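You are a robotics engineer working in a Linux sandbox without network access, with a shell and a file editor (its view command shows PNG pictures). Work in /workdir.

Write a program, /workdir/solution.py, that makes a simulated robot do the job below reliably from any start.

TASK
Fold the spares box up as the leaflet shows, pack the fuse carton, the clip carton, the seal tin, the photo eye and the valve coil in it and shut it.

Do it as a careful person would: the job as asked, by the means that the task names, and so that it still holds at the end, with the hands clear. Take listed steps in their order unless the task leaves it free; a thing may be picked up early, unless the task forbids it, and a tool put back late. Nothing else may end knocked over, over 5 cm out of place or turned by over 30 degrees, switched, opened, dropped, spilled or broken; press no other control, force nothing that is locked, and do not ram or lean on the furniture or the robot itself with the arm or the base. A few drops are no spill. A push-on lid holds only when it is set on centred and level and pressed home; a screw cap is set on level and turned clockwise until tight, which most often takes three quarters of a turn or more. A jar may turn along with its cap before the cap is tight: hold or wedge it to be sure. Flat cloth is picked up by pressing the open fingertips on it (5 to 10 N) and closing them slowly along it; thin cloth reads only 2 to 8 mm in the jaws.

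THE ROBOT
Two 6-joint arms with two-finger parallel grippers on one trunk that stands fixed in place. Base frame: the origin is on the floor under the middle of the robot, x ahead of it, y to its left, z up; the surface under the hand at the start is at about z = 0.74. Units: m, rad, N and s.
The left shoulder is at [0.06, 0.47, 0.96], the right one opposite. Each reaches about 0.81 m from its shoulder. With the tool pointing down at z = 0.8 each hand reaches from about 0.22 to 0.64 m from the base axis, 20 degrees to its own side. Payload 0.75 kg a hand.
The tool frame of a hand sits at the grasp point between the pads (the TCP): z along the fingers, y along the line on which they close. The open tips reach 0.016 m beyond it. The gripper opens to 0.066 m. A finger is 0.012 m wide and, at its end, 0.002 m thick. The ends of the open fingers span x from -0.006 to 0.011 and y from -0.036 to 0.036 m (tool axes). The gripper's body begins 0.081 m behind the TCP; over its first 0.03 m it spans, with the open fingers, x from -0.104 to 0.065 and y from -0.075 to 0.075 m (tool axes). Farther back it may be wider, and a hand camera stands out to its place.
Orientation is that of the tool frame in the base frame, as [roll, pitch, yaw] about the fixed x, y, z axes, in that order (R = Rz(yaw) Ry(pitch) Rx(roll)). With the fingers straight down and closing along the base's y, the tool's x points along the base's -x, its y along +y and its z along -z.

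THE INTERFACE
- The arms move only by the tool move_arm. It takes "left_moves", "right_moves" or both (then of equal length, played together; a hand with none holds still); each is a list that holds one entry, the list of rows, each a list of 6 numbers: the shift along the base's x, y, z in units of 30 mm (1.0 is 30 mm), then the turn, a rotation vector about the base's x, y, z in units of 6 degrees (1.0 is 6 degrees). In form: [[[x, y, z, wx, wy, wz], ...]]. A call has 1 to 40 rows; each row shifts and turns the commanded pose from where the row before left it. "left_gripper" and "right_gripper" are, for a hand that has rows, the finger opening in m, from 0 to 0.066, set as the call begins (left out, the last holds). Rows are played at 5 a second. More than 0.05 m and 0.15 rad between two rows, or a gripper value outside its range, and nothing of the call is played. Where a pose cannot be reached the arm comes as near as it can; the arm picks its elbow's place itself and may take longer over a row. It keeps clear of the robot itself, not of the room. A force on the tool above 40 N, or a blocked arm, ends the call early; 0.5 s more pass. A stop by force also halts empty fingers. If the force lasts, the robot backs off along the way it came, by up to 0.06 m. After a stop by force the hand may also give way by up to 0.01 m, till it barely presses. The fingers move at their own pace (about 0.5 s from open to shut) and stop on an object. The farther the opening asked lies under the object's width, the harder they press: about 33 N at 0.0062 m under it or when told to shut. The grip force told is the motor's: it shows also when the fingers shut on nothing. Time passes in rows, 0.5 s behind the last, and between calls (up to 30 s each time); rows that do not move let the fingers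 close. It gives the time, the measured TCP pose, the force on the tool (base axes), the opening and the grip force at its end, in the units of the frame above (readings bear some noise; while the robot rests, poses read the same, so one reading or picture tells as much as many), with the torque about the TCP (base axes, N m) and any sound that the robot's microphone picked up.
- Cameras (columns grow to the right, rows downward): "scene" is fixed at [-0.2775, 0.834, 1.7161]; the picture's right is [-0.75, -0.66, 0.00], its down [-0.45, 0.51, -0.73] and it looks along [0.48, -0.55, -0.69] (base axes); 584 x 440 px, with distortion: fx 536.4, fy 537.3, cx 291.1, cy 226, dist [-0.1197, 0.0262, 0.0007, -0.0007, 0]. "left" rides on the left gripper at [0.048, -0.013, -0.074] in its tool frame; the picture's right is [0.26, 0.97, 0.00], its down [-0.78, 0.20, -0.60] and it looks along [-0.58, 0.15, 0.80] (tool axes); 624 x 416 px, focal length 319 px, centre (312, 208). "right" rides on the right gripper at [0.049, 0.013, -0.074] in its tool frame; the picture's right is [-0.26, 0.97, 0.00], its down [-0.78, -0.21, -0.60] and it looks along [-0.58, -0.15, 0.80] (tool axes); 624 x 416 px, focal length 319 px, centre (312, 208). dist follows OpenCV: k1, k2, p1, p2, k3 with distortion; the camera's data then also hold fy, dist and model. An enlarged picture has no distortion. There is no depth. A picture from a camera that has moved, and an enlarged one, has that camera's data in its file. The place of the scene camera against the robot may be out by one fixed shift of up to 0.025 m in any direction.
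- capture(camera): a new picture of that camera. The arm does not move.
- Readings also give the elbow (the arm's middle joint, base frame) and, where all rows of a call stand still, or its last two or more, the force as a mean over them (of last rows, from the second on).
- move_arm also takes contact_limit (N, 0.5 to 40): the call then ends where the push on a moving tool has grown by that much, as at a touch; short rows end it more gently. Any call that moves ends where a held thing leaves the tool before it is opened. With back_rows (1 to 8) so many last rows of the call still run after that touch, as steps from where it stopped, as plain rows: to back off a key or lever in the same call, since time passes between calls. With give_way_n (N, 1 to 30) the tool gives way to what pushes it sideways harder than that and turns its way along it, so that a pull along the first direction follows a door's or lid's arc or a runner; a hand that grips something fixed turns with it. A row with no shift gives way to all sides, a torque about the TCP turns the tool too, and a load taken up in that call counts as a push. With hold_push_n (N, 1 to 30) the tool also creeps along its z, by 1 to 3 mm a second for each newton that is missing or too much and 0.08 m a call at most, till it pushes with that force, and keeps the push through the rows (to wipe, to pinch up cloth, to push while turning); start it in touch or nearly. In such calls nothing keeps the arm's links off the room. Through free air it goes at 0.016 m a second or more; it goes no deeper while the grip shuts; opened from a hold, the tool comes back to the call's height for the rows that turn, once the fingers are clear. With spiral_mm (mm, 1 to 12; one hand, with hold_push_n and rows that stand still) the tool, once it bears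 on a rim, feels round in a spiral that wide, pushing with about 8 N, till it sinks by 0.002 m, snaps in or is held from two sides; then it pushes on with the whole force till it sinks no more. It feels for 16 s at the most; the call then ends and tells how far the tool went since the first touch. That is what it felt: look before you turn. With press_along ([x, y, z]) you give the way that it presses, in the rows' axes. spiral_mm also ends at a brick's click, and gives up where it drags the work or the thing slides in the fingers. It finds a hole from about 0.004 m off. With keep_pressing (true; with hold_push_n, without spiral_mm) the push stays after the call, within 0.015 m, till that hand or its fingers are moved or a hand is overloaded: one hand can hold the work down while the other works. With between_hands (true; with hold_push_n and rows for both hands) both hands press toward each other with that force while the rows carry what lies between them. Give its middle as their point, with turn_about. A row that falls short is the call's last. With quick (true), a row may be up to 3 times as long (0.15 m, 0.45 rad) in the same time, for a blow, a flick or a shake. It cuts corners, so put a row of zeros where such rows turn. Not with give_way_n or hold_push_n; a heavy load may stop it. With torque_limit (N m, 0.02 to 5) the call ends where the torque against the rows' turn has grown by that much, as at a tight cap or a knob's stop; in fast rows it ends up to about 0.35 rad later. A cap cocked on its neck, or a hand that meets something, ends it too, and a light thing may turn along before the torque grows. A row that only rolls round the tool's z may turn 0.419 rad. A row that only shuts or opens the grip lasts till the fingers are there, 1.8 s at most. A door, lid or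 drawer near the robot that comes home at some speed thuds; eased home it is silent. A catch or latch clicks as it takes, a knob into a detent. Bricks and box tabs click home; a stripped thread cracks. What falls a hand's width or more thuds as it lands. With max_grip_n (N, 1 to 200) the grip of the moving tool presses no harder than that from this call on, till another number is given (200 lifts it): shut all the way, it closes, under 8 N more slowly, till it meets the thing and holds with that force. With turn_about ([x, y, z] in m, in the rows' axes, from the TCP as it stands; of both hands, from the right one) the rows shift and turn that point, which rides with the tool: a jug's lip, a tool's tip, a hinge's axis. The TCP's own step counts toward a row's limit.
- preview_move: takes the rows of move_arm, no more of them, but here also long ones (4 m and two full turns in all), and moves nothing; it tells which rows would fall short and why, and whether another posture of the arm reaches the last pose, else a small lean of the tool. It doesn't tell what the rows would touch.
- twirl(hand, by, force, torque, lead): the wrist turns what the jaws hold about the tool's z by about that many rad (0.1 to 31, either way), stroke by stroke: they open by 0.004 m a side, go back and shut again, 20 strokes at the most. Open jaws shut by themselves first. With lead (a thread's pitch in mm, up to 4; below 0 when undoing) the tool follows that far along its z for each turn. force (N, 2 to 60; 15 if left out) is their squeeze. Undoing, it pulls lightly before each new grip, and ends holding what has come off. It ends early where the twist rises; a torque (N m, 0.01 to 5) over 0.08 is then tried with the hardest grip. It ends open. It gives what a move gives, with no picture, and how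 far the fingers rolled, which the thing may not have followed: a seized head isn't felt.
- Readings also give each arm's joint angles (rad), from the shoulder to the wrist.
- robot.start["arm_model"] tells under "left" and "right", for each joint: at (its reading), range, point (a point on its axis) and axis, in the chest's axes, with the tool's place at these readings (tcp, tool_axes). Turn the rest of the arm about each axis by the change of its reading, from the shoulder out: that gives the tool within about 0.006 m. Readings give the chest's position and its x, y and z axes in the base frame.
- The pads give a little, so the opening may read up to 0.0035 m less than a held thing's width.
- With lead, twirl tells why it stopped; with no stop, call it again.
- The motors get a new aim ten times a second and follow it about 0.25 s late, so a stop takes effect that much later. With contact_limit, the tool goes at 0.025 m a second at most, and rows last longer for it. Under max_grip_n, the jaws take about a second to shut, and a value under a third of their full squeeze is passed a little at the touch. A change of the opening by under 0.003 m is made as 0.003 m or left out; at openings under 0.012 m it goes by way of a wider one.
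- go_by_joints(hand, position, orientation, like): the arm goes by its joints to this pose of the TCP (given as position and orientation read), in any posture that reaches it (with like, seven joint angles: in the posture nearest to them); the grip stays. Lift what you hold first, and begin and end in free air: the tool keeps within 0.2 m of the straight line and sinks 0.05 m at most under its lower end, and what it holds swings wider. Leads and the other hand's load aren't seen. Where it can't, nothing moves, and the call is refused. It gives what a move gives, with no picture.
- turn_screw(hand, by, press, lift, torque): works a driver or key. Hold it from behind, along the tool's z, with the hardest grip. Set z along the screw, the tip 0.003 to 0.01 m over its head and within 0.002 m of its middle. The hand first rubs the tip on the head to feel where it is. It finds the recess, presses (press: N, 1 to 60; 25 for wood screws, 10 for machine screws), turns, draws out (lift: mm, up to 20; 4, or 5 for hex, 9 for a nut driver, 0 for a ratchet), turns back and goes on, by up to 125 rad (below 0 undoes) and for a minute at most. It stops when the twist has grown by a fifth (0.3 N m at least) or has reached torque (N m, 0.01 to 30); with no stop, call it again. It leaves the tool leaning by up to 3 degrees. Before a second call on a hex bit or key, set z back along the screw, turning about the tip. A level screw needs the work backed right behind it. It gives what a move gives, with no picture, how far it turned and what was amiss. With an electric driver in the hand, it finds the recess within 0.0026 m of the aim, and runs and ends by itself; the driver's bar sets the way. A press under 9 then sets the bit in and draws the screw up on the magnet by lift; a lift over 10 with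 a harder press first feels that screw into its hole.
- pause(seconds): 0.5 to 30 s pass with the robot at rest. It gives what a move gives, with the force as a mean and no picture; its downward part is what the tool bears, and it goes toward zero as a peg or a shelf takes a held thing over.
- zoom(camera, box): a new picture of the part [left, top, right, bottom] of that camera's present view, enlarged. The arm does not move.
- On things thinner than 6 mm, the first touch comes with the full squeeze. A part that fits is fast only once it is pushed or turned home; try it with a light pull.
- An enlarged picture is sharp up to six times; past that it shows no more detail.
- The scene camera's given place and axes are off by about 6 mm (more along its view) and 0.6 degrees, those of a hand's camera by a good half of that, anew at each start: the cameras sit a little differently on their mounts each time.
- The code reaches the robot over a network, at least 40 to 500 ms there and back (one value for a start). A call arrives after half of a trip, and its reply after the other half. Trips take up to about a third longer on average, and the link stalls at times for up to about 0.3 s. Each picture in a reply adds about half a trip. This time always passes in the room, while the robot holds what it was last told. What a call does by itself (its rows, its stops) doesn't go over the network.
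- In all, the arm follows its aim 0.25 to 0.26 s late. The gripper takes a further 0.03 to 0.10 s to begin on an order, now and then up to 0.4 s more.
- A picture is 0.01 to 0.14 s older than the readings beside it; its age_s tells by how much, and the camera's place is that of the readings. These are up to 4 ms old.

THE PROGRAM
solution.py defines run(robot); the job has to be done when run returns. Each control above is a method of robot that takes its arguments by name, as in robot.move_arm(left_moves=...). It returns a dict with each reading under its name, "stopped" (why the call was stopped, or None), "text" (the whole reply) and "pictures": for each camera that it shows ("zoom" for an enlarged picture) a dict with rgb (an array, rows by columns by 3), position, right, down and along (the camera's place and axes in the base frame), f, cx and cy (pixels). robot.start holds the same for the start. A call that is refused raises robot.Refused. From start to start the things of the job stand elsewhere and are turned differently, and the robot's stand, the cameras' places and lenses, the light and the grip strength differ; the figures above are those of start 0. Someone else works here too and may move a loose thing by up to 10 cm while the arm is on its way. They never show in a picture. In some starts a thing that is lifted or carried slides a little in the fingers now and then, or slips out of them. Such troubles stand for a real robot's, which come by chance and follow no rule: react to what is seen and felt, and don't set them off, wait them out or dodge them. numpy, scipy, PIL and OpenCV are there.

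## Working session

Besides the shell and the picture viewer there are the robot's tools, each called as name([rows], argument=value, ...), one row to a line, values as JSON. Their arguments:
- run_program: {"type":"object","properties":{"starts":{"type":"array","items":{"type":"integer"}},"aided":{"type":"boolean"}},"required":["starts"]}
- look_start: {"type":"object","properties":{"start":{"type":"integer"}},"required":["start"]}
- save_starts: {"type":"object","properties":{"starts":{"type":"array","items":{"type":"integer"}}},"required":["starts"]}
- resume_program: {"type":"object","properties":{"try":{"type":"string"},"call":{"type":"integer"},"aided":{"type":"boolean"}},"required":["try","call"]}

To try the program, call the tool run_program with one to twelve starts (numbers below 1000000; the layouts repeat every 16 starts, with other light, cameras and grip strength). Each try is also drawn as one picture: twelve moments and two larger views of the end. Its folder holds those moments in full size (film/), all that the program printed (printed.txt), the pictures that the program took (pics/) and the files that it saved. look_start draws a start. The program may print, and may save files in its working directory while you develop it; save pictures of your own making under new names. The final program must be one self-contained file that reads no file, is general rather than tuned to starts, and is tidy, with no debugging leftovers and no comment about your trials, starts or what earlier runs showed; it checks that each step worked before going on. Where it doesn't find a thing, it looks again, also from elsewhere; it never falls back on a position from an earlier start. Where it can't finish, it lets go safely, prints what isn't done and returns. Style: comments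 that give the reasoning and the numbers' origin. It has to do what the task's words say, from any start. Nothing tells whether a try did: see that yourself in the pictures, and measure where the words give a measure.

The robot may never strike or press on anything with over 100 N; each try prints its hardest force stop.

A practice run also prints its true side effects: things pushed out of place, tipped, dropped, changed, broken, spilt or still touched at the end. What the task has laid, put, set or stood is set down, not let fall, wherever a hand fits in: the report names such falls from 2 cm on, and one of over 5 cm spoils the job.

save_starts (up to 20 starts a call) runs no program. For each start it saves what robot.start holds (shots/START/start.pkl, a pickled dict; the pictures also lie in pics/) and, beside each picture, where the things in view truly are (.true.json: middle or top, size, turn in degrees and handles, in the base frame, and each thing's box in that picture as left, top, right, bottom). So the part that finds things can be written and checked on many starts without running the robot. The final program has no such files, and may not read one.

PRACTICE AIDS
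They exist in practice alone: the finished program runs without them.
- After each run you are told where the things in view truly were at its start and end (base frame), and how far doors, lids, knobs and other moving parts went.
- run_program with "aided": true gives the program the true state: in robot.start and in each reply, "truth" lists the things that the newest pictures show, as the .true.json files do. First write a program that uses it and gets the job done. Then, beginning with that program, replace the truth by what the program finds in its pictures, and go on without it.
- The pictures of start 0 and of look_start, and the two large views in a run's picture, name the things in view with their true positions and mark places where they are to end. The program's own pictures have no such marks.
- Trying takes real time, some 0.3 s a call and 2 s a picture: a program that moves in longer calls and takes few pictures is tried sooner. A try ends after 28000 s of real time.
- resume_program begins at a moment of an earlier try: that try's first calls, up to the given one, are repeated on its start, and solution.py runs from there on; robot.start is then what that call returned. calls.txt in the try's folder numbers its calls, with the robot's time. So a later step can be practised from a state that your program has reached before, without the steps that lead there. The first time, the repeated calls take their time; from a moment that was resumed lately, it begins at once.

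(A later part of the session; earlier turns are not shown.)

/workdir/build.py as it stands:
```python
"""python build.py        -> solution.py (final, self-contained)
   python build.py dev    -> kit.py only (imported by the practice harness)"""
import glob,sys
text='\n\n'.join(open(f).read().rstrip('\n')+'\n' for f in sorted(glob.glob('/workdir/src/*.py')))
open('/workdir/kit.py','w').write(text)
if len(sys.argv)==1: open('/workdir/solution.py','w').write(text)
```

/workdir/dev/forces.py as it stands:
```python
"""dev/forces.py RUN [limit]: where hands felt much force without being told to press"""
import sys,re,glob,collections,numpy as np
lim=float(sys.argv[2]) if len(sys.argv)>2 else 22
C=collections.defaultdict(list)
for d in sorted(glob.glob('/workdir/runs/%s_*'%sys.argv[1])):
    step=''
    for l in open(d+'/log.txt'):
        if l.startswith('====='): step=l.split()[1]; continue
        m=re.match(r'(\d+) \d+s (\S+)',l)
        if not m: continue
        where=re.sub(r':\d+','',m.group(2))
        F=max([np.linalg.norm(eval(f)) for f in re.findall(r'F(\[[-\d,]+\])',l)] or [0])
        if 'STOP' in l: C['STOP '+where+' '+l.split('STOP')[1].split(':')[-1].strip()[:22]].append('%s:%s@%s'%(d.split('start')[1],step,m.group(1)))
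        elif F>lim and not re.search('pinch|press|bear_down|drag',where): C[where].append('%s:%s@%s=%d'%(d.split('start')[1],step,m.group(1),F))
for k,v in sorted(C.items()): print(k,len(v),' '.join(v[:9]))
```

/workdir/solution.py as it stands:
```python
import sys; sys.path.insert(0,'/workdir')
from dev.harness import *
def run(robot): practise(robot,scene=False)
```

run_program(starts=[81,82,83,84,85,86,87,88], aided=true)

```text
start 81: the program ran to its end; ended at 1591 s after 805 calls; force stops 0; side effects: none; picture: runs/094_start81/film.png
truly, at the start (base frame, m): spares box middle [0.402, 0.022, 0.741], turned -9.0 degrees; fuse carton middle [0.576, -0.222, 0.75], turned 39.0 degrees; spares box inside top [0.402, 0.024, 0.743], turned -9.0 degrees; clip carton middle [0.417, 0.423, 0.75], turned -179.0 degrees; seal tin middle [0.424, -0.301, 0.749], turned 16.0 degrees; photo eye middle [0.284, -0.235, 0.75], turned -31.0 degrees; valve coil middle [0.559, 0.389, 0.751], turned 42.0 degrees; spares box back wall middle [0.419, 0.129, 0.741], turned to -0.0 degrees (shut 90.0, open 0.0); spares box lid middle [0.434, 0.231, 0.741], turned to 0.0 degrees (shut 90.0, open 0.0); spares box inner wall middle [0.377, -0.144, 0.741], turned to -0.0 degrees (shut 90.0, open 0.0); spares box left lid wing middle [0.323, 0.251, 0.741], turned to 0.0 degrees (shut 90.0, open 0.0); spares box left back ear middle [0.297, 0.147, 0.741], turned to 0.0 degrees (shut 90.0, open 0.0); spares box wall top middle [0.381, -0.114, 0.741], turned to -0.0 degrees (shut 90.0, open 0.0); spares box front wall middle [0.386, -0.085, 0.741], turned to -0.0 degrees (shut 90.0, open 0.0); spares box right front ear middle [0.508, -0.103, 0.741], turned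 to -0.0 degrees (shut 90.0, open 0.0); spares box lid flap middle [0.449, 0.328, 0.741], turned to 0.0 degrees (shut 90.0, open 0.0)
truly, at the end (base frame, m): spares box middle [0.373, -0.007, 0.741], turned -1.0 degrees; spares box wall top middle [0.373, -0.085, 0.795], turned to 90.1 degrees (shut 90.0, open 0.0); spares box inner wall middle [0.373, -0.081, 0.768], turned to 89.1 degrees (shut 90.0, open 0.0); spares box left back ear middle [0.307, 0.073, 0.768], turned to 89.5 degrees (shut 90.0, open 0.0); spares box back wall middle [0.374, 0.076, 0.768], turned to 88.6 degrees (shut 90.0, open 0.0)
truly, parts that move: spares box back wall turns from 90 (shut) to 0 (open) degrees: -0 at the start, -1 to 90.5 on the way, 88.6 at the end; spares box lid turns from 90 (shut) to 0 (open) degrees: 0 at the start, -0.8 to 92.9 on the way, 92.9 at the end; spares box inner wall turns from 90 (shut) to 0 (open) degrees: -0 at the start, -0 to 110 on the way, 89.1 at the end; spares box left lid wing turns from 90 (shut) to 0 (open) degrees: 0 at the start, 0 to 153.5 on the way, 89.8 at the end; spares box left back ear turns from 90 (shut) to 0 (open) degrees: 0 at the start, -40.7 to 152.5 on the way, 89.5 at the end; spares box wall top turns from 90 (shut) to 0 (open) degrees: -0 at the start, -0.1 to 97.4 on the way, 90.1 at the end; spares box front wall turns from 90 (shut) to 0 (open) degrees: -0 at the start, -0.1 to 90.6 on the way, 89.5 at the end; spares box right front ear turns from 90 (shut) to 0 (open) degrees: -0 at the start, -35 to 152.8 on the way, 89.6 at the end
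real 1879 s calls 0:61 1:105 2:50 3:55 4:25 5:20 6:27 7:18 8:106 9:48 10:44 11:39 12:12 13:29 14:27 15:30 16:27 17:24 18:40 19:8 total 795

start 82: the program ran to its end; ended at 1482 s after 753 calls; force stops 0; side effects: none; picture: runs/094_start82/film.png
truly, at the start (base frame, m): spares box middle [0.397, -0.009, 0.741], turned 2.0 degrees; fuse carton middle [0.383, -0.287, 0.75], turned -97.0 degrees; spares box inside top [0.397, -0.008, 0.743], turned 2.0 degrees; clip carton middle [0.562, 0.375, 0.75], turned 79.0 degrees; seal tin middle [0.538, -0.311, 0.749], turned -177.0 degrees; photo eye middle [0.584, -0.224, 0.75], turned 178.0 degrees; valve coil middle [0.451, 0.382, 0.751], turned 46.0 degrees; spares box inner wall middle [0.404, -0.177, 0.741], turned to -0.0 degrees (shut 90.0, open 0.0); spares box wall top middle [0.403, -0.147, 0.741], turned to -0.0 degrees (shut 90.0, open 0.0); spares box left lid wing middle [0.276, 0.2, 0.741], turned to 0.0 degrees (shut 90.0, open 0.0); spares box front wall middle [0.402, -0.117, 0.741], turned to -0.0 degrees (shut 90.0, open 0.0); spares box left back ear middle [0.27, 0.093, 0.741], turned to 0.0 degrees (shut 90.0, open 0.0); spares box lid middle [0.388, 0.202, 0.741], turned to 0.0 degrees (shut 90.0, open 0.0); spares box back wall middle [0.393, 0.099, 0.741], turned to -0.0 degrees (shut 90.0, open 0.0); spares box left front ear middle [0.279, -0.122, 0.741], turned to -0.0 degrees (shut 90.0, open 0.0); spares box lid flap middle [0.384, 0.3, 0.741], turned to 0.0 degrees (shut 90.0, open 0.0)
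truly, at the end (base frame, m): spares box middle [0.373, -0.005, 0.741], turned 0.0 degrees; spares box wall top middle [0.373, -0.083, 0.794], turned to 91.6 degrees (shut 90.0, open 0.0); spares box back wall middle [0.372, 0.078, 0.768], turned to 87.7 degrees (shut 90.0, open 0.0); spares box left back ear middle [0.305, 0.073, 0.768], turned to 89.5 degrees (shut 90.0, open 0.0); spares box front wall middle [0.373, -0.087, 0.768], turned to 89.5 degrees (shut 90.0, open 0.0); spares box inner wall middle [0.373, -0.08, 0.768], turned to 87.6 degrees (shut 90.0, open 0.0); spares box lid flap middle [0.373, -0.075, 0.768], turned to 85.8 degrees (shut 90.0, open 0.0); spares box lid middle [0.373, 0.002, 0.792], turned to 94.0 degrees (shut 90.0, open 0.0)
truly, parts that move: spares box inner wall turns from 90 (shut) to 0 (open) degrees: -0 at the start, -0.1 to 110.5 on the way, 87.6 at the end; spares box wall top turns from 90 (shut) to 0 (open) degrees: -0 at the start, -0 to 96.6 on the way, 91.6 at the end; spares box left lid wing turns from 90 (shut) to 0 (open) degrees: 0 at the start, 0 to 155.7 on the way, 90.6 at the end; spares box front wall turns from 90 (shut) to 0 (open) degrees: -0 at the start, -0.1 to 90.6 on the way, 89.5 at the end; spares box left back ear turns from 90 (shut) to 0 (open) degrees: 0 at the start, -29 to 152.3 on the way, 89.5 at the end; spares box lid turns from 90 (shut) to 0 (open) degrees: 0 at the start, -0.8 to 94 on the way, 94 at the end; spares box back wall turns from 90 (shut) to 0 (open) degrees: -0 at the start, -1 to 90.5 on the way, 87.7 at the end; spares box left front ear turns from 90 (shut) to 0 (open) degrees: -0 at the start, -29 to 152.1 on the way, 89.6 at the end
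real 1762 s calls 0:60 1:82 2:52 3:43 4:30 5:17 6:28 7:18 8:93 9:47 10:45 11:39 12:12 13:24 14:26 15:27 16:25 17:25 18:42 19:8 total 743

start 83: the program ran to its end; ended at 1635 s after 822 calls; force stops 0; side effects: none; picture: runs/094_start83/film.png
truly, at the start (base frame, m): spares box middle [0.371, 0.032, 0.741], turned -3.0 degrees; fuse carton middle [0.254, -0.302, 0.75], turned 14.0 degrees; spares box inside top [0.371, 0.034, 0.743], turned -3.0 degrees; clip carton middle [0.547, 0.413, 0.75], turned -56.0 degrees; seal tin middle [0.543, -0.212, 0.749], turned 110.0 degrees; photo eye middle [0.42, -0.261, 0.75], turned -46.0 degrees; valve coil middle [0.414, 0.388, 0.751], turned -31.0 degrees; spares box left front ear middle [0.243, -0.068, 0.741], turned to -0.0 degrees (shut 90.0, open 0.0); spares box wall top middle [0.364, -0.106, 0.741], turned to -0.0 degrees (shut 90.0, open 0.0); spares box front wall middle [0.365, -0.076, 0.741], turned to -0.0 degrees (shut 90.0, open 0.0); spares box inner wall middle [0.362, -0.135, 0.741], turned to -0.0 degrees (shut 90.0, open 0.0); spares box left side middle [0.248, 0.039, 0.741], turned to 0.0 degrees (shut 90.0, open 0.0); spares box left back ear middle [0.254, 0.146, 0.741], turned to 0.0 degrees (shut 90.0, open 0.0); spares box back wall middle [0.377, 0.14, 0.741], turned to -0.0 degrees (shut 90.0, open 0.0); spares box left lid wing middle [0.27, 0.253, 0.741], turned to 0.0 degrees (shut 90.0, open 0.0); spares box lid middle [0.383, 0.243, 0.741], turned to 0.0 degrees (shut 90.0, open 0.0)
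truly, at the end (base frame, m): spares box middle [0.376, -0.005, 0.741], turned -1.0 degrees; spares box wall top middle [0.374, -0.084, 0.794], turned to 94.1 degrees (shut 90.0, open 0.0); spares box front wall middle [0.374, -0.087, 0.768], turned to 89.5 degrees (shut 90.0, open 0.0); spares box inner wall middle [0.375, -0.08, 0.768], turned to 85.1 degrees (shut 90.0, open 0.0); spares box back wall middle [0.378, 0.078, 0.768], turned to 87.8 degrees (shut 90.0, open 0.0); spares box right front ear middle [0.442, -0.085, 0.768], turned to 89.6 degrees (shut 90.0, open 0.0)
truly, parts that move: spares box left front ear turns from 90 (shut) to 0 (open) degrees: -0 at the start, -50.7 to 151.1 on the way, 89.6 at the end; spares box wall top turns from 90 (shut) to 0 (open) degrees: -0 at the start, -0 to 97.6 on the way, 94.1 at the end; spares box front wall turns from 90 (shut) to 0 (open) degrees: -0 at the start, -0.1 to 90.7 on the way, 89.5 at the end; spares box inner wall turns from 90 (shut) to 0 (open) degrees: -0 at the start, -0 to 111.2 on the way, 85.1 at the end; spares box left side turns from 90 (shut) to 0 (open) degrees: 0 at the start, 0 to 152.5 on the way, 90 at the end; spares box left back ear turns from 90 (shut) to 0 (open) degrees: 0 at the start, -50.7 to 151.3 on the way, 89.6 at the end; spares box back wall turns from 90 (shut) to 0 (open) degrees: -0 at the start, -0.5 to 90.5 on the way, 87.8 at the end; spares box left lid wing turns from 90 (shut) to 0 (open) degrees: 0 at the start, 0 to 157.3 on the way, 90.3 at the end
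real 1916 s calls 0:61 1:105 2:56 3:56 4:28 5:19 6:28 7:17 8:91 9:58 10:51 11:44 12:12 13:24 14:29 15:27 16:26 17:28 18:43 19:9 total 812

start 84: the program ran to its end; ended at 1743 s after 812 calls; force stops 1, the hardest at 40 N; side effects: none; picture: runs/094_start84/film.png
truly, at the start (base frame, m): spares box middle [0.411, 0.049, 0.741], turned -155.0 degrees; fuse carton middle [0.3, -0.329, 0.75], turned -172.0 degrees; spares box inside top [0.412, 0.048, 0.743], turned -155.0 degrees; clip carton middle [0.599, 0.202, 0.75], turned -163.0 degrees; seal tin middle [0.333, -0.481, 0.749], turned 68.0 degrees; photo eye middle [0.373, -0.324, 0.75], turned 76.0 degrees; valve coil middle [0.391, 0.302, 0.751], turned -29.0 degrees; spares box front wall middle [0.366, 0.148, 0.741], turned to -0.0 degrees (shut 90.0, open 0.0); spares box wall top middle [0.353, 0.175, 0.741], turned to -0.0 degrees (shut 90.0, open 0.0); spares box right front ear middle [0.254, 0.095, 0.741], turned to -0.0 degrees (shut 90.0, open 0.0); spares box inner wall middle [0.341, 0.201, 0.741], turned to -0.0 degrees (shut 90.0, open 0.0); spares box right side middle [0.299, -0.002, 0.741], turned to 0.0 degrees (shut 90.0, open 0.0); spares box right lid wing middle [0.399, -0.193, 0.741], turned to 0.0 degrees (shut 90.0, open 0.0); spares box left front ear middle [0.478, 0.199, 0.741], turned to -0.0 degrees (shut 90.0, open 0.0); spares box right back ear middle [0.345, -0.1, 0.741], turned to 0.0 degrees (shut 90.0, open 0.0); spares box left side middle [0.523, 0.101, 0.741], turned to 0.0 degrees (shut 90.0, open 0.0)
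truly, at the end (base frame, m): spares box middle [0.373, 0.004, 0.741], turned 180.0 degrees; fuse carton middle [0.372, -0.037, 0.753], turned 90.0 degrees; spares box inside top [0.373, 0.002, 0.743], turned 180.0 degrees; clip carton middle [0.407, 0.029, 0.753], turned 90.0 degrees; seal tin middle [0.341, 0.031, 0.752], turned 18.0 degrees; photo eye middle [0.422, -0.043, 0.753], turned -90.0 degrees; valve coil middle [0.327, -0.036, 0.754], turned 90.0 degrees; spares box wall top middle [0.374, 0.082, 0.794], turned to 93.3 degrees (shut 90.0, open 0.0); spares box front wall middle [0.374, 0.085, 0.768], turned to 89.5 degrees (shut 90.0, open 0.0); spares box right back ear middle [0.306, -0.075, 0.768], turned to 89.6 degrees (shut 90.0, open 0.0); spares box back wall middle [0.373, -0.079, 0.768], turned to 87.7 degrees (shut 90.0, open 0.0); spares box inner wall middle [0.374, 0.078, 0.768], turned to 86.0 degrees (shut 90.0, open 0.0); spares box lid flap middle [0.374, 0.074, 0.768], turned to 85.9 degrees (shut 90.0, open 0.0); spares box left back ear middle [0.44, -0.075, 0.768], turned to 89.5 degrees (shut 90.0, open 0.0)
truly, parts that move: spares box front wall turns from 90 (shut) to 0 (open) degrees: -0 at the start, -0.1 to 90.6 on the way, 89.5 at the end; spares box wall top turns from 90 (shut) to 0 (open) degrees: -0 at the start, -0.1 to 97.9 on the way, 93.3 at the end; spares box right front ear turns from 90 (shut) to 0 (open) degrees: -0 at the start, -39.7 to 152.1 on the way, 89.6 at the end; spares box inner wall turns from 90 (shut) to 0 (open) degrees: -0 at the start, -0 to 111.9 on the way, 86 at the end; spares box right side turns from 90 (shut) to 0 (open) degrees: 0 at the start, 0 to 149.6 on the way, 89.7 at the end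; spares box right lid wing turns from 90 (shut) to 0 (open) degrees: 0 at the start, 0 to 158.9 on the way, 89.9 at the end; spares box left front ear turns from 90 (shut) to 0 (open) degrees: -0 at the start, -30.4 to 151.4 on the way, 89.6 at the end; spares box right back ear turns from 90 (shut) to 0 (open) degrees: 0 at the start, -39.6 to 152 on the way, 89.6 at the end
real 2009 s calls 0:61 1:90 2:75 3:42 4:28 5:19 6:43 7:16 8:91 9:47 10:53 11:44 12:11 13:24 14:29 15:26 16:24 17:29 18:40 19:10 total 802

start 85: the program ran to its end; ended at 1639 s after 816 calls; force stops 0; side effects: none; picture: runs/094_start85/film.png
truly, at the start (base frame, m): spares box middle [0.407, 0.008, 0.741], turned -8.0 degrees; fuse carton middle [0.41, -0.337, 0.75], turned -142.0 degrees; spares box inside top [0.407, 0.01, 0.743], turned -8.0 degrees; clip carton middle [0.362, 0.38, 0.75], turned 63.0 degrees; seal tin middle [0.274, -0.244, 0.749], turned 174.0 degrees; photo eye middle [0.494, -0.239, 0.75], turned 113.0 degrees; valve coil middle [0.474, 0.422, 0.751], turned 74.0 degrees; spares box left back ear middle [0.3, 0.131, 0.741], turned to 0.0 degrees (shut 90.0, open 0.0); spares box back wall middle [0.421, 0.115, 0.741], turned to -0.0 degrees (shut 90.0, open 0.0); spares box left side middle [0.285, 0.024, 0.741], turned to 0.0 degrees (shut 90.0, open 0.0); spares box left front ear middle [0.271, -0.082, 0.741], turned to -0.0 degrees (shut 90.0, open 0.0); spares box left lid wing middle [0.324, 0.236, 0.741], turned to 0.0 degrees (shut 90.0, open 0.0); spares box lid middle [0.435, 0.217, 0.741], turned to 0.0 degrees (shut 90.0, open 0.0); spares box wall top middle [0.388, -0.129, 0.741], turned to -0.0 degrees (shut 90.0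, open 0.0); spares box inner wall middle [0.384, -0.158, 0.741], turned to -0.0 degrees (shut 90.0, open 0.0); spares box front wall middle [0.392, -0.099, 0.741], turned to -0.0 degrees (shut 90.0, open 0.0)
truly, at the end (base frame, m): spares box middle [0.372, -0.004, 0.741], turned 0.0 degrees; spares box wall top middle [0.372, -0.083, 0.794], turned to 91.9 degrees (shut 90.0, open 0.0); spares box front wall middle [0.372, -0.086, 0.768], turned to 89.5 degrees (shut 90.0, open 0.0); spares box inner wall middle [0.372, -0.079, 0.768], turned to 87.3 degrees (shut 90.0, open 0.0); spares box back wall middle [0.372, 0.078, 0.768], turned to 87.8 degrees (shut 90.0, open 0.0); spares box lid flap middle [0.372, -0.074, 0.767], turned to 85.6 degrees (shut 90.0, open 0.0)
truly, parts that move: spares box left back ear turns from 90 (shut) to 0 (open) degrees: 0 at the start, -42.4 to 151.8 on the way, 89.6 at the end; spares box back wall turns from 90 (shut) to 0 (open) degrees: -0 at the start, -1 to 90.5 on the way, 87.8 at the end; spares box left side turns from 90 (shut) to 0 (open) degrees: 0 at the start, 0 to 150.3 on the way, 89.6 at the end; spares box left front ear turns from 90 (shut) to 0 (open) degrees: -0 at the start, -42.5 to 152 on the way, 89.6 at the end; spares box left lid wing turns from 90 (shut) to 0 (open) degrees: 0 at the start, 0 to 158.7 on the way, 90.6 at the end; spares box lid turns from 90 (shut) to 0 (open) degrees: 0 at the start, -0.8 to 94.2 on the way, 94.2 at the end; spares box wall top turns from 90 (shut) to 0 (open) degrees: -0 at the start, -0.2 to 98.3 on the way, 91.9 at the end; spares box inner wall turns from 90 (shut) to 0 (open) degrees: -0 at the start, -0.1 to 110.9 on the way, 87.3 at the end
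real 1875 s calls 0:60 1:109 2:55 3:58 4:25 5:18 6:26 7:18 8:89 9:44 10:49 11:42 12:12 13:44 14:28 15:26 16:25 17:30 18:40 19:8 total 806

start 86: the program ran to its end; ended at 1598 s after 807 calls; force stops 0; side effects: none; picture: runs/094_start86/film.png
truly, at the start (base frame, m): spares box middle [0.365, -0.115, 0.741], turned 5.0 degrees; fuse carton middle [0.4, -0.461, 0.75], turned -78.0 degrees; spares box inside top [0.365, -0.114, 0.743], turned 5.0 degrees; clip carton middle [0.567, 0.248, 0.75], turned -36.0 degrees; seal tin middle [0.503, -0.483, 0.749], turned -149.0 degrees; photo eye middle [0.551, -0.218, 0.75], turned -134.0 degrees; valve coil middle [0.404, 0.331, 0.751], turned 119.0 degrees; spares box inner wall middle [0.381, -0.282, 0.741], turned to -0.0 degrees (shut 90.0, open 0.0); spares box wall top middle [0.379, -0.253, 0.741], turned to -0.0 degrees (shut 90.0, open 0.0); spares box front wall middle [0.376, -0.223, 0.741], turned to -0.0 degrees (shut 90.0, open 0.0); spares box left lid wing middle [0.233, 0.088, 0.741], turned to 0.0 degrees (shut 90.0, open 0.0); spares box left back ear middle [0.233, -0.02, 0.741], turned to 0.0 degrees (shut 90.0, open 0.0); spares box lid middle [0.346, 0.095, 0.741], turned to 0.0 degrees (shut 90.0, open 0.0); spares box back wall middle [0.355, -0.008, 0.741], turned to -0.0 degrees (shut 90.0, open 0.0); spares box left front ear middle [0.253, -0.234, 0.741], turned to -0.0 degrees (shut 90.0, open 0.0); spares box right front ear middle [0.498, -0.211, 0.741], turned to -0.0 degrees (shut 90.0, open 0.0)
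truly, at the end (base frame, m): spares box wall top middle [0.368, -0.083, 0.795], turned to 85.9 degrees (shut 90.0, open 0.0); spares box left front ear middle [0.3, -0.082, 0.768], turned to 89.6 degrees (shut 90.0, open 0.0); spares box front wall middle [0.368, -0.086, 0.768], turned to 89.5 degrees (shut 90.0, open 0.0); spares box inner wall middle [0.368, -0.079, 0.769], turned to 93.3 degrees (shut 90.0, open 0.0); spares box back wall middle [0.369, 0.077, 0.768], turned to 90.0 degrees (shut 90.0, open 0.0); spares box lid flap middle [0.368, -0.076, 0.766], turned to 87.7 degrees (shut 90.0, open 0.0)
truly, parts that move: spares box inner wall turns from 90 (shut) to 0 (open) degrees: -0 at the start, -0 to 110.2 on the way, 93.3 at the end; spares box wall top turns from 90 (shut) to 0 (open) degrees: -0 at the start, -0 to 97.2 on the way, 85.9 at the end; spares box front wall turns from 90 (shut) to 0 (open) degrees: -0 at the start, -0.1 to 90.9 on the way, 89.5 at the end; spares box left lid wing turns from 90 (shut) to 0 (open) degrees: 0 at the start, 0 to 151.5 on the way, 89.3 at the end; spares box left back ear turns from 90 (shut) to 0 (open) degrees: 0 at the start, -29.2 to 152.4 on the way, 89.6 at the end; spares box lid turns from 90 (shut) to 0 (open) degrees: 0 at the start, -0.7 to 92.5 on the way, 92.5 at the end; spares box back wall turns from 90 (shut) to 0 (open) degrees: -0 at the start, -1 to 90.5 on the way, 90 at the end; spares box left front ear turns from 90 (shut) to 0 (open) degrees: -0 at the start, -29.2 to 151.9 on the way, 89.6 at the end
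real 1855 s calls 0:62 1:92 2:66 3:42 4:27 5:19 6:30 7:21 8:91 9:48 10:40 11:40 12:13 13:25 14:29 15:28 16:26 17:48 18:41 19:9 total 797

start 87: the program ran to its end; ended at 1848 s after 870 calls; force stops 0; side effects: none; picture: runs/094_start87/film.png
truly, at the start (base frame, m): spares box middle [0.433, -0.065, 0.741], turned 9.0 degrees; fuse carton middle [0.679, -0.224, 0.75], turned 23.0 degrees; spares box inside top [0.432, -0.063, 0.743], turned 9.0 degrees; clip carton middle [0.382, 0.374, 0.75], turned -86.0 degrees; seal tin middle [0.428, -0.314, 0.749], turned -85.0 degrees; photo eye middle [0.288, -0.346, 0.75], turned -147.0 degrees; valve coil middle [0.285, 0.306, 0.751], turned 171.0 degrees; spares box left lid wing middle [0.287, 0.129, 0.741], turned to 0.0 degrees (shut 90.0, open 0.0); spares box left front ear middle [0.328, -0.19, 0.741], turned to -0.0 degrees (shut 90.0, open 0.0); spares box lid middle [0.399, 0.144, 0.741], turned to 0.0 degrees (shut 90.0, open 0.0); spares box left side middle [0.311, -0.084, 0.741], turned to 0.0 degrees (shut 90.0, open 0.0); spares box left back ear middle [0.294, 0.022, 0.741], turned to 0.0 degrees (shut 90.0, open 0.0); spares box lid flap middle [0.383, 0.241, 0.741], turned to 0.0 degrees (shut 90.0, open 0.0); spares box back wall middle [0.415, 0.042, 0.741], turned to -0.0 degrees (shut 90.0, open 0.0); spares box front wall middle [0.45, -0.172, 0.741], turned to -0.0 degrees (shut 90.0, open 0.0); spares box wall top middle [0.455, -0.201, 0.741], turned to -0.0 degrees (shut 90.0, open 0.0)
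truly, at the end (base frame, m): spares box middle [0.375, -0.003, 0.741], turned -1.0 degrees; spares box wall top middle [0.373, -0.081, 0.795], turned to 84.7 degrees (shut 90.0, open 0.0); spares box front wall middle [0.373, -0.084, 0.768], turned to 89.5 degrees (shut 90.0, open 0.0); spares box back wall middle [0.376, 0.08, 0.768], turned to 87.7 degrees (shut 90.0, open 0.0); spares box inner wall middle [0.373, -0.077, 0.769], turned to 94.5 degrees (shut 90.0, open 0.0); spares box lid flap middle [0.373, -0.073, 0.769], turned to 86.1 degrees (shut 90.0, open 0.0)
truly, parts that move: spares box left lid wing turns from 90 (shut) to 0 (open) degrees: 0 at the start, 0 to 158.7 on the way, 90.3 at the end; spares box left front ear turns from 90 (shut) to 0 (open) degrees: -0 at the start, -43.3 to 151.2 on the way, 89.6 at the end; spares box lid turns from 90 (shut) to 0 (open) degrees: 0 at the start, -0.9 to 93.7 on the way, 93.7 at the end; spares box left side turns from 90 (shut) to 0 (open) degrees: 0 at the start, 0 to 150.5 on the way, 89.8 at the end; spares box left back ear turns from 90 (shut) to 0 (open) degrees: 0 at the start, -43.3 to 152.6 on the way, 89.6 at the end; spares box lid flap turns from 90 (shut) to 0 (open) degrees: 0 at the start, 0 to 127 on the way, 86.1 at the end; spares box back wall turns from 90 (shut) to 0 (open) degrees: -0 at the start, -1.4 to 90.5 on the way, 87.7 at the end; spares box front wall turns from 90 (shut) to 0 (open) degrees: -0 at the start, -0.1 to 90.6 on the way, 89.5 at the end
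real 2104 s calls 0:61 1:87 2:101 3:45 4:27 5:18 6:27 7:18 8:95 9:50 10:53 11:42 12:13 13:56 14:29 15:29 16:26 17:31 18:42 19:10 total 860

start 88: the program ran to its end; ended at 1925 s after 830 calls; force stops 0; side effects: none; picture: runs/094_start88/film.png
truly, at the start (base frame, m): spares box middle [0.398, -0.128, 0.741], turned 33.0 degrees; fuse carton middle [0.519, -0.382, 0.75], turned -179.0 degrees; spares box inside top [0.397, -0.127, 0.743], turned 33.0 degrees; clip carton middle [0.431, 0.3, 0.75], turned -23.0 degrees; seal tin middle [0.404, -0.389, 0.749], turned 163.0 degrees; photo eye middle [0.282, -0.557, 0.75], turned -131.0 degrees; valve coil middle [0.247, 0.211, 0.751], turned 90.0 degrees; spares box lid middle [0.284, 0.05, 0.741], turned to 0.0 degrees (shut 90.0, open 0.0); spares box back wall middle [0.34, -0.037, 0.741], turned to -0.0 degrees (shut 90.0, open 0.0); spares box left lid wing middle [0.188, -0.008, 0.741], turned to 0.0 degrees (shut 90.0, open 0.0); spares box left front ear middle [0.353, -0.285, 0.741], turned to -0.0 degrees (shut 90.0, open 0.0); spares box left back ear middle [0.237, -0.104, 0.741], turned to 0.0 degrees (shut 90.0, open 0.0); spares box lid flap middle [0.231, 0.133, 0.741], turned to 0.0 degrees (shut 90.0, open 0.0); spares box left side middle [0.295, -0.195, 0.741], turned to 0.0 degrees (shut 90.0, open 0.0); spares box right lid wing middle [0.377, 0.113, 0.741], turned to 0.0 degrees (shut 90.0, open 0.0); spares box right back ear middle [0.444, 0.029, 0.741], turned to 0.0 degrees (shut 90.0, open 0.0)
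truly, at the end (base frame, m): spares box middle [0.37, -0.001, 0.741], turned 2.0 degrees; spares box wall top middle [0.372, -0.08, 0.795], turned to 86.4 degrees (shut 90.0, open 0.0); spares box front wall middle [0.372, -0.083, 0.768], turned to 89.5 degrees (shut 90.0, open 0.0); spares box inner wall middle [0.372, -0.076, 0.769], turned to 92.8 degrees (shut 90.0, open 0.0); spares box back wall middle [0.367, 0.081, 0.768], turned to 88.8 degrees (shut 90.0, open 0.0); spares box left back ear middle [0.3, 0.075, 0.768], turned to 89.5 degrees (shut 90.0, open 0.0)
truly, parts that move: spares box lid turns from 90 (shut) to 0 (open) degrees: 0 at the start, -0.8 to 92.9 on the way, 92.9 at the end; spares box back wall turns from 90 (shut) to 0 (open) degrees: -0 at the start, -0.5 to 90.5 on the way, 88.8 at the end; spares box left lid wing turns from 90 (shut) to 0 (open) degrees: 0 at the start, 0 to 155.8 on the way, 90.2 at the end; spares box left front ear turns from 90 (shut) to 0 (open) degrees: -0 at the start, -34.4 to 152.3 on the way, 89.6 at the end; spares box left back ear turns from 90 (shut) to 0 (open) degrees: 0 at the start, -34.3 to 151.5 on the way, 89.5 at the end; spares box lid flap turns from 90 (shut) to 0 (open) degrees: 0 at the start, 0 to 122.5 on the way, 87.1 at the end; spares box left side turns from 90 (shut) to 0 (open) degrees: 0 at the start, 0 to 148.4 on the way, 89.5 at the end; spares box right lid wing turns from 90 (shut) to 0 (open) degrees: 0 at the start, 0 to 157.6 on the way, 92.6 at the end
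real 2220 s calls 0:61 1:81 2:104 3:42 4:28 5:18 6:27 7:19 8:84 9:48 10:77 11:36 12:11 13:26 14:26 15:26 16:26 17:28 18:42 19:10 total 820
```

```bash
cd /workdir; python dev/locks.py 094; python dev/forces.py 094 | cut -c1-200; grep -h TROUBLE runs/094*/log.txt | cut -c1-120; cat dev/last.py; python dev/last.py 094 4
```

```text
094 81 no[z15 w26 b0 s1>z16 wt71] OK[z13 w27 b0 s1>z13 wt79]
094 82 OK[z17 w26 b0 s1>z16 wt80]
094 83 OK[z15 w29 b0 s2>z17 wt79]
094 84 OK[z18 w27 b0 s2>z18 wt80]
094 85 OK[z15 w27 b0 s1>z16 wt79]
094 86 OK[z15 w28 b0 s1>z14 wt79]
094 87 OK[z16 w27 b0 s1>z17 wt79]
094 88 OK[z12 w28 b0 s0>z13 wt80]
STOP fold_flat>pinch the force on the tool  1 84:2@194
STOP fold_flat>pinch the held thing left th 1 85:3@266
STOP fold_front>pinch the held thing left th 3 81:8@388 82:8@360 85:8@396
STOP move_part>set_down the held thing left th 2 86:1@95 86:17@711
STOP roll_front>roll_through the held thing left th 10 81:8@435 81:8@452 82:8@408 83:8@445 83:8@448 84:8@447 84:8@450 85:8@443 86:8@434
STOP shut_lid>tuck_flap the held thing left th 4 81:18@773 82:18@721 84:18@778 88:18@796
crease_wall_top>push_front 2 86:8@416=22 86:8@417=24
fold_flat>sweep 5 81:3@266=22 83:3@273=25 84:3@263=22 87:3@289=23 88:3@283=22
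roll_front>lock_tabs 4 81:8@448=23 81:8@461=25 86:8@444=25 88:8@458=23
  TROUBLE ('the fuse carton was not between the fingers',) ['until:1388', 'step:2114', 'move_part:1992', 'pick_up:1975']
  TROUBLE ('a part has slipped or met something',) ['put_aside:2060', 'move_part:1997', 'set_down:1984', 'play:472']
  TROUBLE ('a part has slipped or met something',) ['move_part:1997', 'set_down:1983', 'go:484', 'play:472']
"""last hand picture of each try of a run: python dev/last.py RUN [k from end]"""
import sys,glob; from PIL import Image, ImageDraw
k=int(sys.argv[2]) if len(sys.argv)>2 else 1
ds=sorted(glob.glob('runs/%s_start*'%sys.argv[1])); W,H=416,277; C=4
o=Image.new('RGB',(W*C,H*(-(-len(ds)//C))))
for i,d in enumerate(ds):
    f=sorted(glob.glob(d+'/pics/*_[lr]*.png'),key=lambda f:int(f.split('/')[-1].split('_')[0]))[-k]
    im=Image.open(f).crop((104,0,520,277)); ImageDraw.Draw(im).text((4,4),f[5:],fill=(255,255,0)); o.paste(im,(i%C*W,i//C*H))
o.save('/tmp/a.png')
```

View /tmp/a.png

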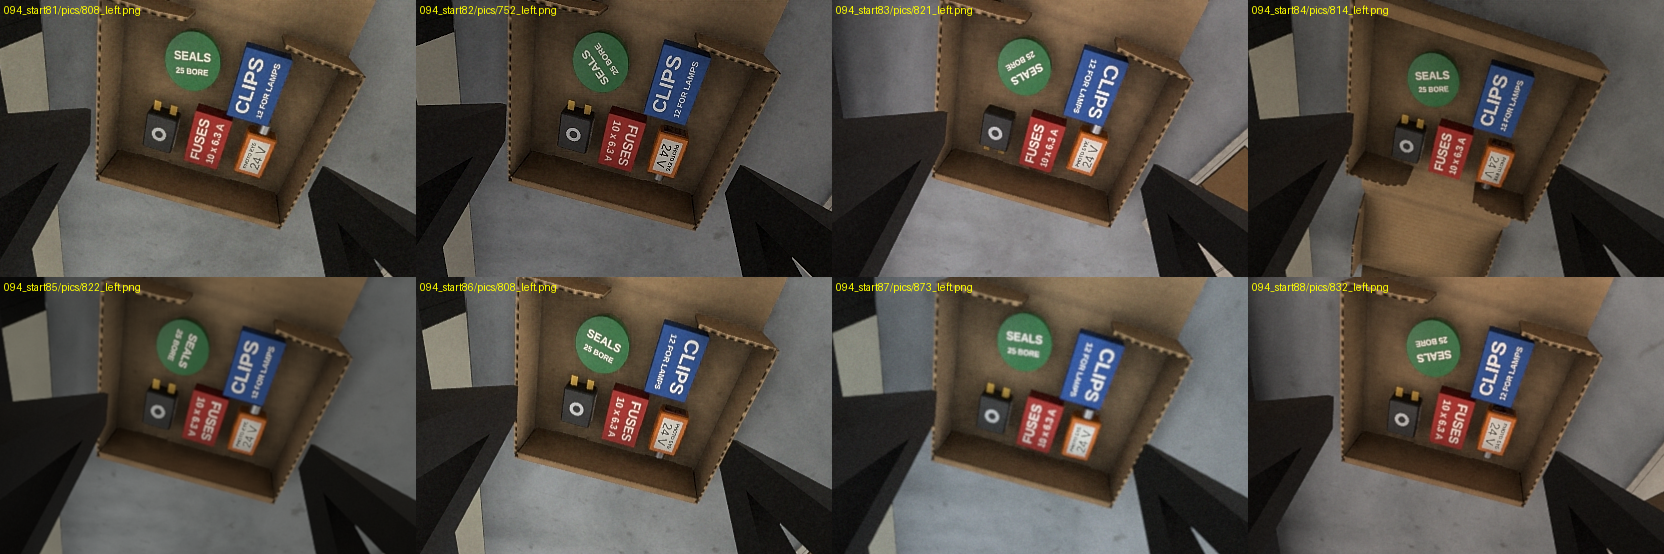

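```bash
cd /workdir; for s in 84 87 88; do echo "== $s"; sed -n '/===== 2 /,/===== 3 /p' runs/094_start$s/log.txt | grep "SEE\|square" | sed -E 's/ err \[[^]]*\]//' | cut -c1-110; done; echo; sed -n '/===== 10 /,/===== 11 /p' runs/094_start88/log.txt | grep SEE | sed -E 's/ err \[[^]]*\]//' | cut -c1-100
```

```text
== 84
156 321s square:1330>press:1271 | l [1,-31,14] e1.8 w0/26 F[4,-5,-4]   
157 324s square:1330>press:1275 | l [1,-32,3] e2.5 w0/25 F[2,-1,17]   
159 328s square:1330>press:1271 | r [-2,203,10] e5.7 w0/26 F[7,6,-4]   
160 329s square:1330>press:1271 | r [2,201,16] e2.5 w0/26 F[1,1,-4]   
161 331s square:1330>press:1275 | r [-3,202,2] e4.0 w0/26 F[-3,-2,19]   
162 333s square:1332>drag:1297 | l [-11,-34,3] e2.5 w0/26 F[5,-4,7] | r [-39,199,3] e3.8 w0/26 F[10,5,10] B=(3
163 335s square:1332>drag:1297 | l [-20,-35,3] e1.5 w0/26 F[5,-4,5] | r [-73,196,3] e5.9 w0/25 F[9,3,10] B=(38
164 337s square:1332>drag:1297 | l [-29,-35,4] e2.4 w0/26 F[4,-2,5] | r [-109,188,2] e6.6 w0/26 F[10,2,12] B=(
165 338s square:1332>drag:1297 | l [-38,-37,3] e2.9 w0/26 F[5,-2,6] | r [-135,178,2] e5.7 w0/26 F[9,0,9] B=(36
166 339s square:1332>drag:1297 | l [-39,-38,3] e3.2 w0/26 F[2,1,4] | r [-136,178,3] e5.2 w0/26 F[7,-2,14] B=(3
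167 341s square:1334>withdraw:1171 | l [4,-113,104] e2.9 w0/26 F[4,-5,-2] | r [-1,249,98] e10.3 w0/26 F[4,4,-2
  SEE 171 ok [359.8  34.3 187.1] 
  SEE 177 ok [359.5  33.7 187.1] 
  SEE 199 ok [364.6  36.2 186.8] far side 10(11)
  SEE 206 ok [365.4  37.2 186.6] 
  SEE 215 ok [364.8  39.3 188.1] far side 86(85) far front ear -8(-8) far back ear -9(-8)
  SEE 226 ok [364.7  39.9 188.3] far side 88(88) far front ear -14(-14) far back ear -11(-14)
== 87
152 280s square:1330>press:1271 | r [-1,-33,11] e5.6 w0/26 F[6,5,-4]   
153 281s square:1330>press:1271 | r [1,-31,15] e1.5 w0/26 F[0,0,-3]   
154 283s square:1330>press:1275 | r [-2,-29,2] e2.7 w0/26 F[-1,-1,18]   
156 288s square:1330>press:1271 | l [0,202,11] e4.4 w0/23 F[5,-5,-4]   
157 289s square:1330>press:1271 | l [1,202,13] e3.5 w0/24 F[2,-3,-3]   
158 290s square:1330>press:1271 | l [0,198,16] e1.9 w0/23 F[5,-5,-2]   
159 292s square:1330>press:1275 | l [-2,201,3] e2.7 w0/23 F[-4,3,16]   
160 294s square:1332>drag:1297 | l [-17,216,3] e3.2 w0/23 F[5,-6,6] | r [-27,-18,1] e6.6 w0/25 F[7,2,11] B=(41
161 296s square:1332>drag:1297 | l [-31,234,3] e2.7 w0/23 F[5,-5,9] | r [-57,0,2] e5.1 w0/26 F[7,2,9] B=(384,-
162 297s square:1332>drag:1297 | l [-34,239,3] e1.3 w0/23 F[5,-5,9] | r [-66,5,2] e8.9 w0/25 F[9,1,12] B=(377,
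163 298s square:1332>drag:1297 | l [-34,239,3] e1.3 w0/23 F[4,-3,8] | r [-66,4,1] e9.3 w0/26 F[9,-1,13]   
164 299s square:1332>drag:1297 | l [-34,239,3] e0.9 w0/23 F[3,-2,10] | r [-69,7,2] e5.5 w0/25 F[6,-8,11] B=(37
165 300s square:1332>drag:1297 | l [-34,240,3] e1.7 w0/23 F[4,-2,10] | r [-73,11,2] e2.6 w0/26 F[5,-6,14] B=(3
166 302s square:1334>withdraw:1171 | l [-2,243,101] e4.6 w0/23 F[4,-4,-2] | r [-3,-116,101] e7.1 w0/26 F[4,4,-
  SEE 170 ok [369.  -38.6   2.5] 
  SEE 177 ok [361.4 -34.2   2.5] 
  SEE 196 ok [354.9 -35.2   0.6] far side 0(0)
  SEE 220 ok [349.8 -36.5  -2.1] far side 13(13)
  SEE 228 ok [367.6 -37.9  -2.3] 
  SEE 239 ok [366.  -36.8  -2.2] far side 85(84) far front ear -7(-6) far back ear -7(-6)
  SEE 249 ok [366.8 -36.1  -2.3] far side 89(88) far front ear -15(-14) far back ear -17(-14)
== 88
146 297s square:1330>press:1275 | r [1,-30,2] e2.1 w0/21 F[-2,-1,17]   
148 302s square:1330>press:1271 | l [3,200,15] e2.7 w0/22 F[-1,1,-2]   
149 305s square:1330>press:1275 | l [0,201,1] e2.9 w0/21 F[0,2,22]   
150 307s square:1332>drag:1297 | l [24,224,2] e9.4 w0/21 F[0,-10,10] | r [2,-18,2] e13.7 w0/21 F[1,-7,18] B=(3
151 309s square:1332>drag:1297 | l [61,245,1] e5.7 w0/21 F[-2,-8,12] | r [4,10,2] e12.8 w0/21 F[3,-8,18] B=(38
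152 311s square:1332>drag:1297 | l [98,261,1] e4.4 w0/22 F[0,-6,9] | r [3,43,3] e5.5 w0/22 F[2,-9,17] B=(376,-
153 313s square:1332>drag:1297 | l [123,271,1] e4.2 w0/21 F[-5,-3,14] | r [4,71,2] e4.8 w0/21 F[4,-9,16] B=(36
154 315s square:1334>withdraw:1171 | l [-2,244,98] e7.0 w0/21 F[5,-4,-1] | r [5,-113,103] e1.6 w0/21 F[5,6,-1]
  SEE 158 ok [365.2 -51.8  10. ] 
163 340s square:1330>press:1271 | r [-1,-32,12] e3.6 w0/22 F[5,6,-3]   
164 341s square:1330>press:1271 | r [-1,-31,14] e1.9 w0/21 F[4,4,-3]   
165 343s square:1330>press:1275 | r [1,-31,3] e2.0 w0/21 F[2,3,16] B=(365,-48,741,10,0)  
167 348s square:1330>press:1271 | l [-1,201,13] e2.5 w0/21 F[-1,1,-5]   
168 351s square:1330>press:1275 | l [-3,201,1] e4.0 w0/21 F[-1,2,20]   
169 353s square:1332>drag:1297 | l [10,207,1] e17.8 w0/21 F[-11,-1,17] | r [1,-26,2] e13.6 w0/21 F[-1,-8,13] B
170 354s square:1332>drag:1297 | l [34,217,1] e4.2 w0/21 F[-9,0,14] | r [-6,-13,3] e2.0 w0/21 F[2,-7,10] B=(36
171 357s square:1334>withdraw:1171 | l [3,244,106] e1.5 w0/21 F[4,-4,-2] | r [6,-112,108] e5.5 w0/21 F[5,5,-1]
  SEE 175 ok [363.9 -35.6   2.3] 
  SEE 182 ok [364.5 -36.    2.2] 
  SEE 201 ok [360.6 -37.6   0.6] far side 2(3)
  SEE 222 ok [354.8 -39.1  -2.2] far side 11(12)
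  SEE 231 ok [352.1 -40.4  -3.6] far side 83(83) far front ear -1(-0) far back ear -1(-0)
  SEE 237 ok [371.9 -32.1  -3.9] 
  SEE 246 ok [372.  -32.1  -3.9] far side 87(86) far front ear -11(-10) far back ear -10(-10)

  SEE 523 ok [359.5 -57.1  -0.6] wall top 94(79) inner wall 94(100) near front ear 87(90) far front 
  SEE 546 ok [364.7 -54.3   3.1] wall top 93(79) inner wall 94(100) near front ear 87(90) far front 
  SEE 554 ok [391.8 -58.3   2.7] wall top 93(79) inner wall 94(100) near front ear 87(90) far front 
  SEE 579 ok [396.  -54.7   5.8] wall top 93(79) inner wall 94(100) near front ear 87(90) far front 
  SEE 589 ok [395.6 -54.6   5.8] wall top 93(79) inner wall 94(100) near front ear 87(90) far front 
```

```bash
cd /workdir; python build.py; cmp solution.py dev/solution_094.py && md5sum solution.py; grep -n -i "open(\|pickle\|truth\|import \|start [0-9]\|trial\|debug\|print(" solution.py | cut -c1-120
```

```text
cca4a81c68003b3d3cd80487248634ec  solution.py
15:from collections import namedtuple
16:from itertools import count, islice, product
18:import cv2
19:import numpy as np
20:from scipy.ndimage import map_coordinates
21:from scipy.optimize import least_squares
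2310:            print(f'Could not {what}: {trouble}.')
2311:            print('Not done:', '; '.join(what for what, *_ in STEPS[k:]))
2318:        print(f'The hands are not clear: {trouble}.')
```

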